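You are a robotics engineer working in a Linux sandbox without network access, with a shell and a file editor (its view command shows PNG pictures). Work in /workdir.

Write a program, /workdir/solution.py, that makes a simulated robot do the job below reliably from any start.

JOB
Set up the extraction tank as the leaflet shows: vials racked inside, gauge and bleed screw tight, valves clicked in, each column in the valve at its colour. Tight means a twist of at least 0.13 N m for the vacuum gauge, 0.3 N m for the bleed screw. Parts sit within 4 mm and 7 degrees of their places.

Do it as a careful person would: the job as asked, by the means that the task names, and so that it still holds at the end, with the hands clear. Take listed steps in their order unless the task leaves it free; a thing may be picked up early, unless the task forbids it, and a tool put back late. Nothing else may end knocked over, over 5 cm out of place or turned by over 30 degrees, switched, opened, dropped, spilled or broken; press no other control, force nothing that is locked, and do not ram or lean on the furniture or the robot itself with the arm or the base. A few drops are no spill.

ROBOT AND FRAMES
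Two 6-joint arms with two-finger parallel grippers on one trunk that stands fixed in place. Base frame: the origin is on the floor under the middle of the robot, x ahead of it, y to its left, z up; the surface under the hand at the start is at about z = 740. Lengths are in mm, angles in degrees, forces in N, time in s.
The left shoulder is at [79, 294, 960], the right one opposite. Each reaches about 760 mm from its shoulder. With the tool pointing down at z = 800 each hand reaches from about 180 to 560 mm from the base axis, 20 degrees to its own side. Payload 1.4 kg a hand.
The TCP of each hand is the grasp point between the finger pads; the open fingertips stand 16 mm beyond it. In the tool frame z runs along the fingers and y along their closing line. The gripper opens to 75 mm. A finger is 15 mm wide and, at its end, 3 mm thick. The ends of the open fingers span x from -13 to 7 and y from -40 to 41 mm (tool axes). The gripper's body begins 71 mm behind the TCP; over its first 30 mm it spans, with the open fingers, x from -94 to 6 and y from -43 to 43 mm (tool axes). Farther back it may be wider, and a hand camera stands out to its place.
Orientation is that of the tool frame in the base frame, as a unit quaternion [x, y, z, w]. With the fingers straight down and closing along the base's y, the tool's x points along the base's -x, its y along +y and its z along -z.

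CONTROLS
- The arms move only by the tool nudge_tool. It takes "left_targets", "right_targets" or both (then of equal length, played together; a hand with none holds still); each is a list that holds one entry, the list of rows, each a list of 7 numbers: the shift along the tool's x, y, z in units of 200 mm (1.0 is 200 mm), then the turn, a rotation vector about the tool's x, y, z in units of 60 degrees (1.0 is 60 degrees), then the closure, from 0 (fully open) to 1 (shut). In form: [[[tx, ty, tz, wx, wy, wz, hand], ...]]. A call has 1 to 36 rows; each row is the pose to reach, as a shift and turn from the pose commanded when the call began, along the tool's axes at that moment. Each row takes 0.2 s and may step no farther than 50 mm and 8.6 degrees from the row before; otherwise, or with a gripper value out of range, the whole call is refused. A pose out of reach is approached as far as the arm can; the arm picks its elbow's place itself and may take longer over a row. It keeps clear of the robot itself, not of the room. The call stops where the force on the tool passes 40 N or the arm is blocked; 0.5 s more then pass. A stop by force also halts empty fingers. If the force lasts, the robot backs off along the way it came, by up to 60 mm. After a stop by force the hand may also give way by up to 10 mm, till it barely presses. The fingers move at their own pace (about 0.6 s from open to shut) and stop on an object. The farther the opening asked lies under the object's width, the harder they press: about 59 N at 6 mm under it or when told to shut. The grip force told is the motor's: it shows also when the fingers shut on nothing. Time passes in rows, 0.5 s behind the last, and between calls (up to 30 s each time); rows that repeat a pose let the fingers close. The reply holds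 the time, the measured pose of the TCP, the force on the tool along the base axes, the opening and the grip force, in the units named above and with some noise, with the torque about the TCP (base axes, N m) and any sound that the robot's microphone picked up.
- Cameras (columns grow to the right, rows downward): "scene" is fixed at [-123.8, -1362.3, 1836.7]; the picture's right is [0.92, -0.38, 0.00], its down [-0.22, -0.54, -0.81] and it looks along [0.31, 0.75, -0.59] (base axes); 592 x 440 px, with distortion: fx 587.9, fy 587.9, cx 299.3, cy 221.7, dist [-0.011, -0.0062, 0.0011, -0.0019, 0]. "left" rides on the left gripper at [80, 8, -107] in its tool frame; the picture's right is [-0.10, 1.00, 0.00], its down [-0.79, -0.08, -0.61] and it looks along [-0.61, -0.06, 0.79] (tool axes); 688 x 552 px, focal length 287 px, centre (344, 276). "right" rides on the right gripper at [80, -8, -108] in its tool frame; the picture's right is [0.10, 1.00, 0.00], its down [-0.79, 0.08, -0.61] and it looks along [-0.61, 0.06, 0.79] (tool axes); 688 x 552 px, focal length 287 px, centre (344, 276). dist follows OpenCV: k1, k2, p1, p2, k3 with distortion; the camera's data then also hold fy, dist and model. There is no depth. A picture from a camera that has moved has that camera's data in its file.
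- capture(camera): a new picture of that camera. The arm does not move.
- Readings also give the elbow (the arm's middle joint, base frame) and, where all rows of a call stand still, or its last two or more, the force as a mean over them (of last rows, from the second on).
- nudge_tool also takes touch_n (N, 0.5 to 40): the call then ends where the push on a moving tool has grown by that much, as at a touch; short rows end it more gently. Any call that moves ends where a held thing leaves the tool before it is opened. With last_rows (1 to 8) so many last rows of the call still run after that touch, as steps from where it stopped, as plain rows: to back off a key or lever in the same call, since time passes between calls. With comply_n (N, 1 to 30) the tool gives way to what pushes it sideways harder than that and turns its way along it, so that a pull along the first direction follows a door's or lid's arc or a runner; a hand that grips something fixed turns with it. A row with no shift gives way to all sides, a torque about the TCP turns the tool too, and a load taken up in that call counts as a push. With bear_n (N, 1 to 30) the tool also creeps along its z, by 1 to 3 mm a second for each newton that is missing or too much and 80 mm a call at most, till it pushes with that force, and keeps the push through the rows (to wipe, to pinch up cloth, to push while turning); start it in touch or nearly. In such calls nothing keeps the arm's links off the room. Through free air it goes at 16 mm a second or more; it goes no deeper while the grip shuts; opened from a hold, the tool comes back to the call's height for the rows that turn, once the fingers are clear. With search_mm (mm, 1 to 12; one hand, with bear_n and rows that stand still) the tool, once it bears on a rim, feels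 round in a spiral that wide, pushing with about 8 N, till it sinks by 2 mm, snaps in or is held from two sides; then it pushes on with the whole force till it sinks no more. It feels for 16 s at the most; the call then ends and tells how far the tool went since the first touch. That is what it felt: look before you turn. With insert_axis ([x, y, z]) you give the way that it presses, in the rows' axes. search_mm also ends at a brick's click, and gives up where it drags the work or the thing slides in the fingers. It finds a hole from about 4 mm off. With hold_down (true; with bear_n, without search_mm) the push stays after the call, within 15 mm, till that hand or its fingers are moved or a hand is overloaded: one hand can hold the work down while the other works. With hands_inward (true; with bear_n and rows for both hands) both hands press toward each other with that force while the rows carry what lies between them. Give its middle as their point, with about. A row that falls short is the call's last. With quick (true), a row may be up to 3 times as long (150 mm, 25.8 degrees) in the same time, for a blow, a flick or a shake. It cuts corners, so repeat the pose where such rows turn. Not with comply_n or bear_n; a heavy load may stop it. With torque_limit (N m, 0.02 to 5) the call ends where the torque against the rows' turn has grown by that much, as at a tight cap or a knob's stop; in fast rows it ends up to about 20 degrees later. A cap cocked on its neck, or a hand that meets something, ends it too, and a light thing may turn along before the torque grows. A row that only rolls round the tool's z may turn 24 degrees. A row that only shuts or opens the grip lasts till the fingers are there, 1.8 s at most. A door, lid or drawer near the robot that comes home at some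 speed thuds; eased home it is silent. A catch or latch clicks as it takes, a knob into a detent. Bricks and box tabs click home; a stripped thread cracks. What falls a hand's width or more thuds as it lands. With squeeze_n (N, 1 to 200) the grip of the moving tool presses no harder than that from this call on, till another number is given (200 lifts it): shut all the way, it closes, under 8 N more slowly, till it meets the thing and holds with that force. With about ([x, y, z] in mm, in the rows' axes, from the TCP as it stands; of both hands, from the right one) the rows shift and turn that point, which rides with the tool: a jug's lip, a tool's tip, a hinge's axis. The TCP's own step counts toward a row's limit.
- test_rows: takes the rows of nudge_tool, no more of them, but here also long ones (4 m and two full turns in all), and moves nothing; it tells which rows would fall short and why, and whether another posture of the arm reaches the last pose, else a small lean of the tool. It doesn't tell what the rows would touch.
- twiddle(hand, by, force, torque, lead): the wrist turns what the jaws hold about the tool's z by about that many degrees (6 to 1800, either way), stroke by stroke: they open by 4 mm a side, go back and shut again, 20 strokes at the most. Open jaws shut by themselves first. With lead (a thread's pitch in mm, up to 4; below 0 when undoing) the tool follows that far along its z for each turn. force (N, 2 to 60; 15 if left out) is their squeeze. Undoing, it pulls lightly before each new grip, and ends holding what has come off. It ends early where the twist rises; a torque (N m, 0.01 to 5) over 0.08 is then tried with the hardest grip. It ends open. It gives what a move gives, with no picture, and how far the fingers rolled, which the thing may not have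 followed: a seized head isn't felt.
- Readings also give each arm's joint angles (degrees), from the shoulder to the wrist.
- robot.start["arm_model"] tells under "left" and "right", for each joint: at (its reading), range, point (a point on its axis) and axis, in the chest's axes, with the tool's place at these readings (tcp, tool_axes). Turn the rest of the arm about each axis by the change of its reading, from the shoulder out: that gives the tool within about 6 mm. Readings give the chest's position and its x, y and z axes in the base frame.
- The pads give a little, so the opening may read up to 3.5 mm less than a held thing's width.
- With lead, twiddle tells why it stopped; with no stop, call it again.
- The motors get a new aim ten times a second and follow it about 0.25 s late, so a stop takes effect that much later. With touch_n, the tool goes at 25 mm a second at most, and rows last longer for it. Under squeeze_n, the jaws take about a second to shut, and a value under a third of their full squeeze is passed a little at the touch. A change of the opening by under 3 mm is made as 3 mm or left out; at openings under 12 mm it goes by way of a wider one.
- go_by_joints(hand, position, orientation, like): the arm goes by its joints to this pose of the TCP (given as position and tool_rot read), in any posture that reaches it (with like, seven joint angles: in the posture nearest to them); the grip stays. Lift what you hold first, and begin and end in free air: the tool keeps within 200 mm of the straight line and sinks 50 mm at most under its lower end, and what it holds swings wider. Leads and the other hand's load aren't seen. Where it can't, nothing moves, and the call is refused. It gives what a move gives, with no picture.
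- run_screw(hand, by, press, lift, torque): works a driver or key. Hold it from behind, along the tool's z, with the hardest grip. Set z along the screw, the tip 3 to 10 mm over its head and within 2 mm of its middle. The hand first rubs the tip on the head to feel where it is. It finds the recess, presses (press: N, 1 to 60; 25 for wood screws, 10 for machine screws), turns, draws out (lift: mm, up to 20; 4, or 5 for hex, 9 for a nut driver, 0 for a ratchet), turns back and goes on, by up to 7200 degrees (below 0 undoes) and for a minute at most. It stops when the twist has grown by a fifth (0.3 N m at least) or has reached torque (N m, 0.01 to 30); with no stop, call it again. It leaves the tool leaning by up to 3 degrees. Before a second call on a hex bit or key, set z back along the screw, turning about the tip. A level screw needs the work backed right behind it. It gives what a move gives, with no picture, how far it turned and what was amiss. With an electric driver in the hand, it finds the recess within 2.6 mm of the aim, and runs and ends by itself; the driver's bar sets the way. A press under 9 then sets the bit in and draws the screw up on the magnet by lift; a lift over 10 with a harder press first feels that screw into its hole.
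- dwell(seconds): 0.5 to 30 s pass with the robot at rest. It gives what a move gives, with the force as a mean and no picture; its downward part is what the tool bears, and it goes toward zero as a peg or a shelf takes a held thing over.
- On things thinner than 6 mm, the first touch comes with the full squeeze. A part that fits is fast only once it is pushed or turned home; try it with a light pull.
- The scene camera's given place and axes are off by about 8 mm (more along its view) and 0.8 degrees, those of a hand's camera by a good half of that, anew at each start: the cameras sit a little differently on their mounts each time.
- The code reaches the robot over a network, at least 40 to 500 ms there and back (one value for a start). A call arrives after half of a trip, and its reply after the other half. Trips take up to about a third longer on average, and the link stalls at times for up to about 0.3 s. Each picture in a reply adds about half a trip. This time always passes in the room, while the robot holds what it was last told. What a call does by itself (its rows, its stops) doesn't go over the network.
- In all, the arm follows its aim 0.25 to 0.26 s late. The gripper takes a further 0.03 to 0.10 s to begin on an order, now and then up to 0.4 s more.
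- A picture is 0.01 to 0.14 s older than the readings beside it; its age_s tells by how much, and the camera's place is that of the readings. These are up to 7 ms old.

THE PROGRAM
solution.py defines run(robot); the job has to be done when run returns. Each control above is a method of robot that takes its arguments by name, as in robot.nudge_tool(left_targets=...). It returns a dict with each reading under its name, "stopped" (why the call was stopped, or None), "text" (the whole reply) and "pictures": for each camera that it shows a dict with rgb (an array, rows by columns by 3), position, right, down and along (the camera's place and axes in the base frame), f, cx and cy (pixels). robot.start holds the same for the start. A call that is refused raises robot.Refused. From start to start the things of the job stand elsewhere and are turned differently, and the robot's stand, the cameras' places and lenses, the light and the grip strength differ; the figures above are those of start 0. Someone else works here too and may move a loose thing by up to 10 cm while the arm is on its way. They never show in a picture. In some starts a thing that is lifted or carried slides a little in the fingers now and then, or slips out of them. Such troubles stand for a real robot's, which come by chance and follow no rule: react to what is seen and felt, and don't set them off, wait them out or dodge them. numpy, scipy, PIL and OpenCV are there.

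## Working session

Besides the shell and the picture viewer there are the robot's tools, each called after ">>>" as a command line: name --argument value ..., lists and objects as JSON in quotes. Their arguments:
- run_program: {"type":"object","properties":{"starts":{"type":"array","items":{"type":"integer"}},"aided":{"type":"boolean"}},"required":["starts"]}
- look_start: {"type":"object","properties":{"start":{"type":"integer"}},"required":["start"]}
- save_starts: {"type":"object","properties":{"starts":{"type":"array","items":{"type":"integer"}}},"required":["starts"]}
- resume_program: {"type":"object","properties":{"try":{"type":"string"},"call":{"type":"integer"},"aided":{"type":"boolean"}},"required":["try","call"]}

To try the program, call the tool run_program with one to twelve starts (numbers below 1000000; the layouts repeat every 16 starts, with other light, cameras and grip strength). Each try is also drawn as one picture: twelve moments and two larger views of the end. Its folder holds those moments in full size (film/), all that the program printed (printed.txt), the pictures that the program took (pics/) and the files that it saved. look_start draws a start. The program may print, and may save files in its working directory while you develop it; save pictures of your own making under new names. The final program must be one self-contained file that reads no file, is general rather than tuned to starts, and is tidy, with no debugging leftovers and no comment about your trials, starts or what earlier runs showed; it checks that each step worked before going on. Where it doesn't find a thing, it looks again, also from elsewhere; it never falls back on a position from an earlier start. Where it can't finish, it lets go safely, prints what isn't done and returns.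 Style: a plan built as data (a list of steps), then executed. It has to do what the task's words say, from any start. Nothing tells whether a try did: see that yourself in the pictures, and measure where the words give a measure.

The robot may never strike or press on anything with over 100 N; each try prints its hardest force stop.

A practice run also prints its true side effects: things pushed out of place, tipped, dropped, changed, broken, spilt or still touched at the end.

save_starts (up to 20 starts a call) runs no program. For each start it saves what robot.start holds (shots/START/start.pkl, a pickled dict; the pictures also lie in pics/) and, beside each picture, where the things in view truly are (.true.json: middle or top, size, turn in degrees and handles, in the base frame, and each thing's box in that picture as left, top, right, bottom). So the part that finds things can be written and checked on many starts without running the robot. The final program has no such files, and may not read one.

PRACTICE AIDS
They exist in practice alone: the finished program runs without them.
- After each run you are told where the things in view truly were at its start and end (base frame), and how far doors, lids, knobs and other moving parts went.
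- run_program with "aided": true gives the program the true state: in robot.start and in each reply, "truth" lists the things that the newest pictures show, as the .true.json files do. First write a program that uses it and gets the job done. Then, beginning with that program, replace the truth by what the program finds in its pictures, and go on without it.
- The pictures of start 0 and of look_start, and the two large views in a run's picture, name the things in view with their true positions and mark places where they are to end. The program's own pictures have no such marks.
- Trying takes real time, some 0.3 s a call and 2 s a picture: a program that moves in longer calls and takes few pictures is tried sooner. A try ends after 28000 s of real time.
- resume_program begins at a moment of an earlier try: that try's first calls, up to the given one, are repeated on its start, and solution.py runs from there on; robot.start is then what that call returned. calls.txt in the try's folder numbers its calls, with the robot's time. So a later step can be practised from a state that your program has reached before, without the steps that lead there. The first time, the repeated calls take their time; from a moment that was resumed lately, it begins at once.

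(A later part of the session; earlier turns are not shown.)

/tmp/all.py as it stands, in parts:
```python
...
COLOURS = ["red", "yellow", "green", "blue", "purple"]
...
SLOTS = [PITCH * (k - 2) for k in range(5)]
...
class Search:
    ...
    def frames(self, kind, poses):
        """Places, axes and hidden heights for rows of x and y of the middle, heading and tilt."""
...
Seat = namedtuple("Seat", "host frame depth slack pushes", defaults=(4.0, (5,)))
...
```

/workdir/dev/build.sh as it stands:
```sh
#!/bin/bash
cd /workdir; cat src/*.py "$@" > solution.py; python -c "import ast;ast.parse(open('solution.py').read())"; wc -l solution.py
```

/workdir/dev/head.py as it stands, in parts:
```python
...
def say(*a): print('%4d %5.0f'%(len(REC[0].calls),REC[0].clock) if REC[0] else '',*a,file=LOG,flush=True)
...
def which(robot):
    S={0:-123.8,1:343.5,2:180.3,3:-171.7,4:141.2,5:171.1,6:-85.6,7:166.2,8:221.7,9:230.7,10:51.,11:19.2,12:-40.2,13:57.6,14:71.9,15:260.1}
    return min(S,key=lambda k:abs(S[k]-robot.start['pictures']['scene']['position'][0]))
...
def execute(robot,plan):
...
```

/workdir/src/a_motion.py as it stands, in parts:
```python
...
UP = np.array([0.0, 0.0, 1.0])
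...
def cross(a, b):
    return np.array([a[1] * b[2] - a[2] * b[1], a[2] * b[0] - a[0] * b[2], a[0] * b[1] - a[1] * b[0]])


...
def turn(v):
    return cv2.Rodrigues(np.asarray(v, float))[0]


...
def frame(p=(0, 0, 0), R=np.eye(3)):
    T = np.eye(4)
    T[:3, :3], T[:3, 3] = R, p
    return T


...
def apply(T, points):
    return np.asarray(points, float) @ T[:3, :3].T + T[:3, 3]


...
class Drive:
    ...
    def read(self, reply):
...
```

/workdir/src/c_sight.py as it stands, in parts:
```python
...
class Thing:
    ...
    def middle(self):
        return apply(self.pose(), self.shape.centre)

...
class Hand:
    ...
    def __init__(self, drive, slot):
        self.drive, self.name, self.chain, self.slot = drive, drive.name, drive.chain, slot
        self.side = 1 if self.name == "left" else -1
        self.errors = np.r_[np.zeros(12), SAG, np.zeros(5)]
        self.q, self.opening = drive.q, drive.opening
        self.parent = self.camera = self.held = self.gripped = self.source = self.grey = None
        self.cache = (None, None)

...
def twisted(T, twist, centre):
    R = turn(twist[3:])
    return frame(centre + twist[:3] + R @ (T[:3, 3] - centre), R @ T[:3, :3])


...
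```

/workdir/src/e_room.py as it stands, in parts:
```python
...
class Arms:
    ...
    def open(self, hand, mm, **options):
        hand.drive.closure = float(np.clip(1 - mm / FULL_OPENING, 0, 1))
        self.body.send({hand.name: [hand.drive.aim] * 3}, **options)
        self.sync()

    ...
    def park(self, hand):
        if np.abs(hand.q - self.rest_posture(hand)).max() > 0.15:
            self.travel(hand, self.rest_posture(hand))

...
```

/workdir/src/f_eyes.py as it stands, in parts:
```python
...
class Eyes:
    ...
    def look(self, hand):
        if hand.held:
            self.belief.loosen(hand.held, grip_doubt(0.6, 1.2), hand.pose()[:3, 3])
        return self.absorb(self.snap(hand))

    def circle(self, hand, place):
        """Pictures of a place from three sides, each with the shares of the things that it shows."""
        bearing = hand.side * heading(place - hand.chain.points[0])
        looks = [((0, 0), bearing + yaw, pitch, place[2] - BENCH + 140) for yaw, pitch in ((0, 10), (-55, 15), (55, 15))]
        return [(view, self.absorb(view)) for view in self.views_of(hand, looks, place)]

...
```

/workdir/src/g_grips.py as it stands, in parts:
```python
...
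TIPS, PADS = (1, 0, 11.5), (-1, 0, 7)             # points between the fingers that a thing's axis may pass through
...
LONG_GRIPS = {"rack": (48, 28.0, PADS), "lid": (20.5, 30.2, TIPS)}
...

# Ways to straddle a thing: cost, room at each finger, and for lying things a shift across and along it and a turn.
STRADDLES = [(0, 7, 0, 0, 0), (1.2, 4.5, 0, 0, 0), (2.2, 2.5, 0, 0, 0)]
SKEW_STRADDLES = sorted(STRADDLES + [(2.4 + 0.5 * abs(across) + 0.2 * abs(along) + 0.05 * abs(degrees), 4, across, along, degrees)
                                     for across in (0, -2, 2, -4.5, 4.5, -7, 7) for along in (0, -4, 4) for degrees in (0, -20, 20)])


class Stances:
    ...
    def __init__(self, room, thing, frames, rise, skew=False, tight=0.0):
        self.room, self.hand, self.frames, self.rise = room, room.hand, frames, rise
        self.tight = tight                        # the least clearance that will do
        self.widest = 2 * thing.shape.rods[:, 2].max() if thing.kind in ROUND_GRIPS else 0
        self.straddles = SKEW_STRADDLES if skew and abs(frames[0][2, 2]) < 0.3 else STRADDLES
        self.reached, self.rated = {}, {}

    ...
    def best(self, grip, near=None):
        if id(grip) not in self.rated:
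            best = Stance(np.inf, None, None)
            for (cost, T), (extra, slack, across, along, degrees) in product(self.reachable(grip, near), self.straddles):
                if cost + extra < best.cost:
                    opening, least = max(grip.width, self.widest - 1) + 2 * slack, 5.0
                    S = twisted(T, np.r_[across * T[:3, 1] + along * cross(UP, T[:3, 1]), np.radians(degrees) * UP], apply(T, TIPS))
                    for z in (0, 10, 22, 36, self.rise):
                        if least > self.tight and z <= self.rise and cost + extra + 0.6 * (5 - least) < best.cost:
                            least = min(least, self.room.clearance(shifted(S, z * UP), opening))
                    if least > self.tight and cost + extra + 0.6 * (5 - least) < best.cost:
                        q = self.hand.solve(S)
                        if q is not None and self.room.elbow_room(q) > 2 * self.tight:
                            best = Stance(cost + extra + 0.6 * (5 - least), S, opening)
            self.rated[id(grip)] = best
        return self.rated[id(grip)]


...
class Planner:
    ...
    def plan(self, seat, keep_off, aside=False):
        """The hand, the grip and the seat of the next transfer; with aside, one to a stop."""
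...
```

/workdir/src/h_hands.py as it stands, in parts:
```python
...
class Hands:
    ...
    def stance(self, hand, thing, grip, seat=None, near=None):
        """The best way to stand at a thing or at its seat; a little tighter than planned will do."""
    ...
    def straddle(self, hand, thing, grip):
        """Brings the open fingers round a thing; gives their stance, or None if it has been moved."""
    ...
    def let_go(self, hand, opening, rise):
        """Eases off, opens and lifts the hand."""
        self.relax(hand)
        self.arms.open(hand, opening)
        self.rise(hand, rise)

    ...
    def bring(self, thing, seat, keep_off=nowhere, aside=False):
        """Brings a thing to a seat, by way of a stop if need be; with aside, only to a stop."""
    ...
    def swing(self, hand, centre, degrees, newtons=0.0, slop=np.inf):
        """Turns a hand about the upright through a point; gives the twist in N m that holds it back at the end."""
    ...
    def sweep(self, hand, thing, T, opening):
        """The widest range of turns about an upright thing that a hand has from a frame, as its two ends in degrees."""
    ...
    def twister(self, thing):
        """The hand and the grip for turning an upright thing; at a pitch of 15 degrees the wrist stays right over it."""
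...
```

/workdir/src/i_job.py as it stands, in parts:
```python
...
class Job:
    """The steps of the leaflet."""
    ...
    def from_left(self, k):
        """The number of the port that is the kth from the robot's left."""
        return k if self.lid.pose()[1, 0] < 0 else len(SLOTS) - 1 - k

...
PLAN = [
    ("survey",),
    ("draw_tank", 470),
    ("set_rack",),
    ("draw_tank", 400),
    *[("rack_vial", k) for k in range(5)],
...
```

View /workdir/v/a.png

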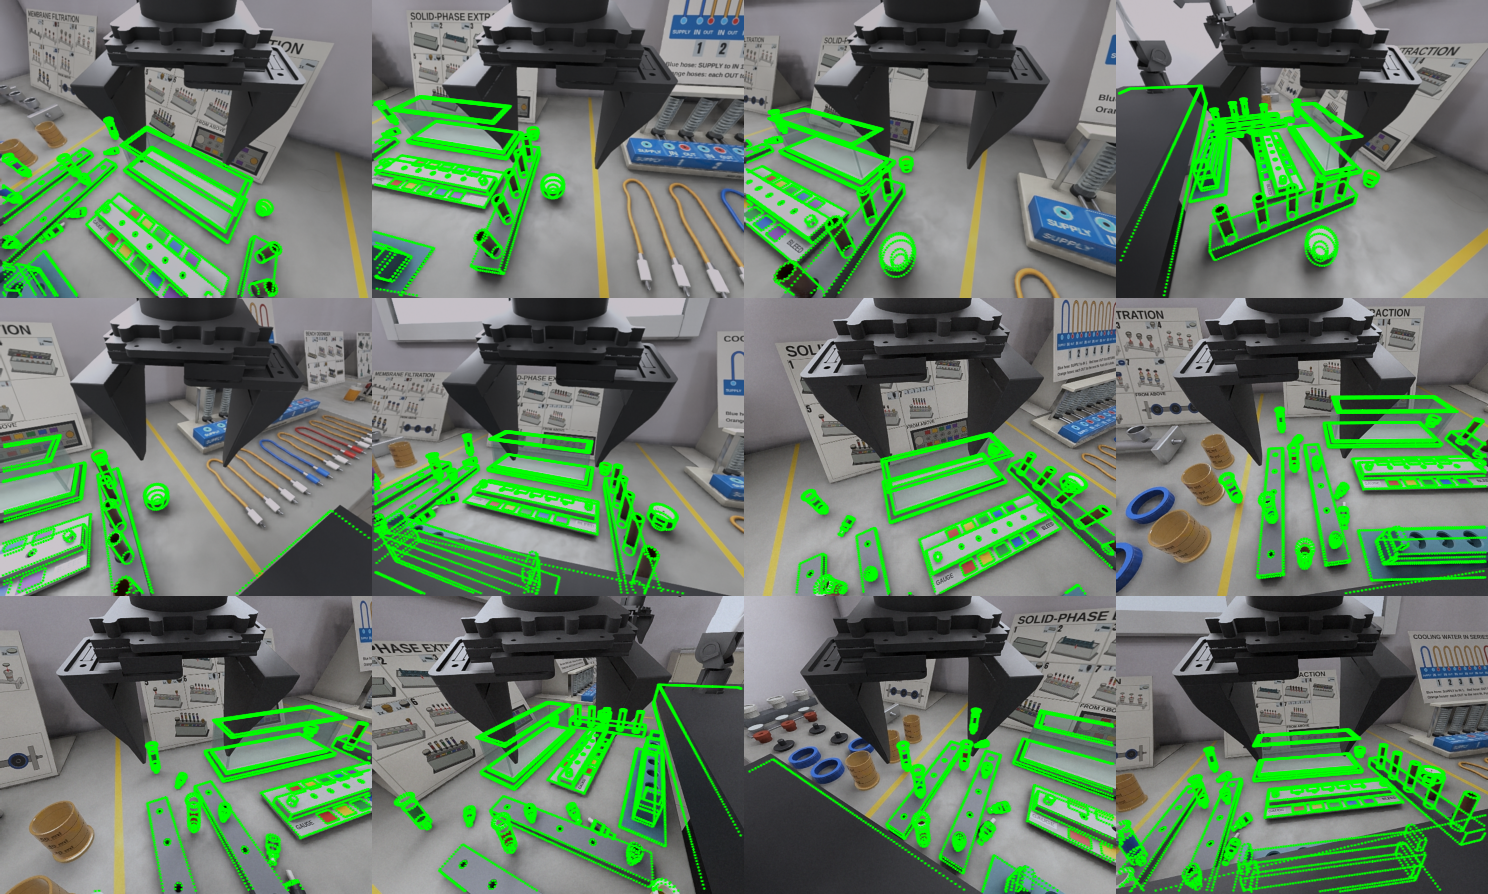

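```bash
cd /workdir && export OPENBLAS_NUM_THREADS=1 && python - <<'E'
import re
def sub(f,a,b,n=1):
    s=open(f).read(); assert s.count(a)>=1,(f,a); open(f,'w').write(s.replace(a,b) if n==0 else s.replace(a,b,n))
sub('src/c_sight.py','self.parent = self.camera = self.held = self.gripped = self.source = self.grey = None','self.parent = self.camera = self.held = self.gripped = self.source = self.swung = self.grey = None')
sub('src/g_grips.py','''# Ways to straddle a thing: cost, room at each finger, and for lying things a shift across and along it and a turn.
STRADDLES = [(0, 7, 0, 0, 0), (1.2, 4.5, 0, 0, 0), (2.2, 2.5, 0, 0, 0)]
SKEW_STRADDLES = sorted(STRADDLES + [(2.4 + 0.5 * abs(across) + 0.2 * abs(along) + 0.05 * abs(degrees), 4, across, along, degrees)
                                     for across in (0, -2, 2, -4.5, 4.5, -7, 7) for along in (0, -4, 4) for degrees in (0, -20, 20)])
''','''# Ways to straddle a thing: cost, room at each finger, a shift across and along it, a turn and a lean.
STRADDLES = [(0, 7, 0, 0, 0, 0), (1.2, 4.5, 0, 0, 0, 0), (2.2, 2.5, 0, 0, 0, 0)]
SKEW_STRADDLES = sorted(STRADDLES + [(2.4 + 0.5 * abs(across) + 0.2 * abs(along) + 0.05 * abs(degrees), 4, across, along, degrees, 0)
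                                     for across in (0, -2, 2, -4.5, 4.5, -7, 7) for along in (0, -4, 4) for degrees in (0, -20, 20)])
LEANING_STRADDLES = STRADDLES + [(2.4 + 0.3 * abs(lean), 6, 0, 0, 0, lean) for lean in (-7, 7, -12, 12, -17, 17)]
''')
sub('src/g_grips.py','''        self.straddles = SKEW_STRADDLES if skew and abs(frames[0][2, 2]) < 0.3 else STRADDLES
''','''        self.straddles = STRADDLES if not skew else SKEW_STRADDLES if abs(frames[0][2, 2]) < 0.3 else LEANING_STRADDLES
''')
sub('src/g_grips.py','(extra, slack, across, along, degrees) in','(extra, slack, across, along, degrees, lean) in')
sub('src/g_grips.py','''                    S = twisted(T, np.r_[across * T[:3, 1] + along * cross(UP, T[:3, 1]), np.radians(degrees) * UP], apply(T, TIPS))
''','''                    ahead = cross(UP, T[:3, 1])
                    S = twisted(T, np.r_[across * T[:3, 1] + along * ahead, np.radians(degrees * UP + lean * ahead)], apply(T, TIPS))
''')
sub('src/g_grips.py','''        self.straddles = STRADDLES if not skew else SKEW_STRADDLES if abs(frames[0][2, 2]) < 0.3 else LEANING_STRADDLES
''','''        self.straddles = STRADDLES
        if skew and (thing.kind in LONG_GRIPS or abs(frames[0][2, 2]) < 0.3):
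            self.straddles = LEANING_STRADDLES if thing.kind in LONG_GRIPS else SKEW_STRADDLES
''')
E
(python dev/dry.py 3 > /tmp/d3.out 2>&1 &) ; python dev/dry.py 6 ; sleep 20; cat /tmp/d3.out; grep -E "plan|FAIL|PRINT" /tmp/dry3.txt | cut -c1-170
```

```text
== 6
clock 0 pics 0 cpu 92
== 3
clock 0 pics 0 cpu 81
   0     0  plan rack [190.5   6.  774.5] axis [0. 0. 1.] right a12 w28 [ 0.  0. 48.] cost 10.1  0.9s
   0     0  plan lid [324.2 -42.5 758.8] axis [0. 0. 1.] right a0 w30 [-2.  0. 25.] cost 0.3  0.0s
   0     0  plan vial [ 213.4 -214.3  778.1] axis [-0.  0.  1.] right a15 w15 [ 0.8  0.  63.9] cost 1.5  1.8s
   0     0  plan vial [ 261.2 -214.5  778.1] axis [-0.  0.  1.] right a15 w15 [ 0.8  0.  63.9] cost 1.3  1.6s
   0     0  plan vial [ 309.2 -214.4  778. ] axis [0. 0. 1.] right a15 w15 [ 0.8  0.  63.9] cost 1.3  1.6s
   0     0  plan vial [ 357.1 -214.8  777.8] axis [0. 0. 1.] right a15 w15 [ 0.8  0.  63.9] cost 1.2  1.6s
   0     0  plan vial [ 405.2 -215.1  777.6] axis [0. 0. 1.] right a15 w15 [ 0.8  0.  63.9] cost 1.2  1.5s
   0     0  plan lid [300.9 -42.6 755.5] axis [0. 0. 1.] right a0 w30 [-2.  0. 25.] cost 0.4  0.0s
   0     0  plan gauge [ 323.2 -282.5  757.1] axis [-0. -0.  1.] right a30 w40 [ 0.  0. 25.] cost 0.5  0.5s
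   0     0  plan screw [ 493.9 -204.4  751.8] axis [0. 0. 1.] right a15 w26 [ 0.   0.  20.5] cost 0.0  0.4s
   0     0  plan valve [215.4 169.1 760.8] axis [0. 0. 1.] left a0 w14 [ 0.   0.  25.5] cost 0.8  0.9s
   0     0  plan valve [360.1 168.2 760.5] axis [-0.  0.  1.] left a15 w14 [ 0.8  0.  30.4] cost 1.2  0.9s
   0     0  plan valve [253.2 140.4 742.1] axis [ 1.  -0.2 -0. ] left a90 w14 [-4.5  0.  27.5] cost 10.9  20.4s
   0     0  plan valve [301.  131.9 745.9] axis [ 0.7 -0.7 -0. ] right a-90 w14 [ 4.5  0.  23.5] cost 10.6 STOP [279.   69.4 747.2] 26.4s
   0     0  plan valve [278.9  53.3 744.2] axis [-0. -1.  0.] left a82 w14 [-4.2  0.  28.1] cost 4.8  2.5s
   0     0  plan valve [460.5 201.9 745.3] axis [ 0.8 -0.6 -0. ] left a90 w14 [-4.5  0.  27.5] cost 5.7  1.0s
   0     0  plan red [364.6 214.4 775. ] axis [-0. -0.  1.] right a55 w15 [ 0.  0. 32.] cost 1.8  1.5s
   0     0  plan yellow [199.4 213.6 775.3] axis [0. 0. 1.] right a55 w15 [ 0.  0. 32.] cost 2.2  1.6s
   0     0  plan green [512.1 239.2 774.5] axis [-0.  0.  1.] left a15 w15 [ 0.  0. 60.] cost 3.1  1.9s
   0     0  plan blue [260.7 257.4 780.9] axis [-0. -0.  1.] right a55 w15 [ 0.  0. 32.] cost 1.8  1.4s
   0     0  plan purple [306.3 321.7 774.8] axis [-0. -0.  1.] left a30 w15 [ 0.  0. 60.] cost 3.4  1.8s
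   0     0 PRINT clock 0 pics 0 cpu 81
```

```bash
cd /workdir && cat > dev/exp10.py <<'E'
def probe_twist(self,kind,squeezes):
    H=self.hands; thing=self.parts[kind][0]
    hand, grip = H.twister(thing); stance = H.straddle(hand, thing, grip)
    low, high = H.sweep(hand, thing, stance.frame, stance.opening)
    hand.swung, centre, angle = stance.frame, thing.middle(), 0
    for sq in squeezes:
        H.swing(hand, centre, high - angle); say('  PROBE squeeze',sq)
        H.arms.open(hand, 0, squeeze_n=sq)
        lo=max(low,high-90)
        for part in np.diff(np.linspace(high, lo, 7)): H.swing(hand, centre, part, slop=0)
        angle=lo; H.arms.open(hand, stance.opening)
    H.let_go(hand, stance.opening, 45); H.eyes.look(hand); say('  PROBE end',thing.local[:3,3])
Job.probe_twist=probe_twist
def hard_column(self,k):
    k = self.from_left(k)
    self.hands.bring(self.parts[COLOURS[k]][0], Seat(self.lid, frame([SLOTS[k], 0, 38.6]), 9, 4.5, (4, 8, 14, 22)))
Job.hard_column=hard_column
def last_look(self):
    h=self.belief.hands['left']; self.eyes.circle(h,self.lid.middle()+30*UP); self.arms.park(h)
Job.last_look=last_look
def run(robot):
    S=which(robot); plan=[]
    for step in PLAN:
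        if step[0]=='set_column' and S in (14,15,6): step=('hard_column',step[1])
        plan.append(step)
        if step[0]=='screw_on' and S in (0,1,4):
            plan.append(('probe_twist',step[1],[3,5,7,10,14,20,28,40,59] if S!=4 else [3,5,7,10,14,20]))
    execute(robot,plan+[('last_look',)])
E
dev/build.sh dev/head.py dev/exp10.py
```

```text
2362 solution.py
```

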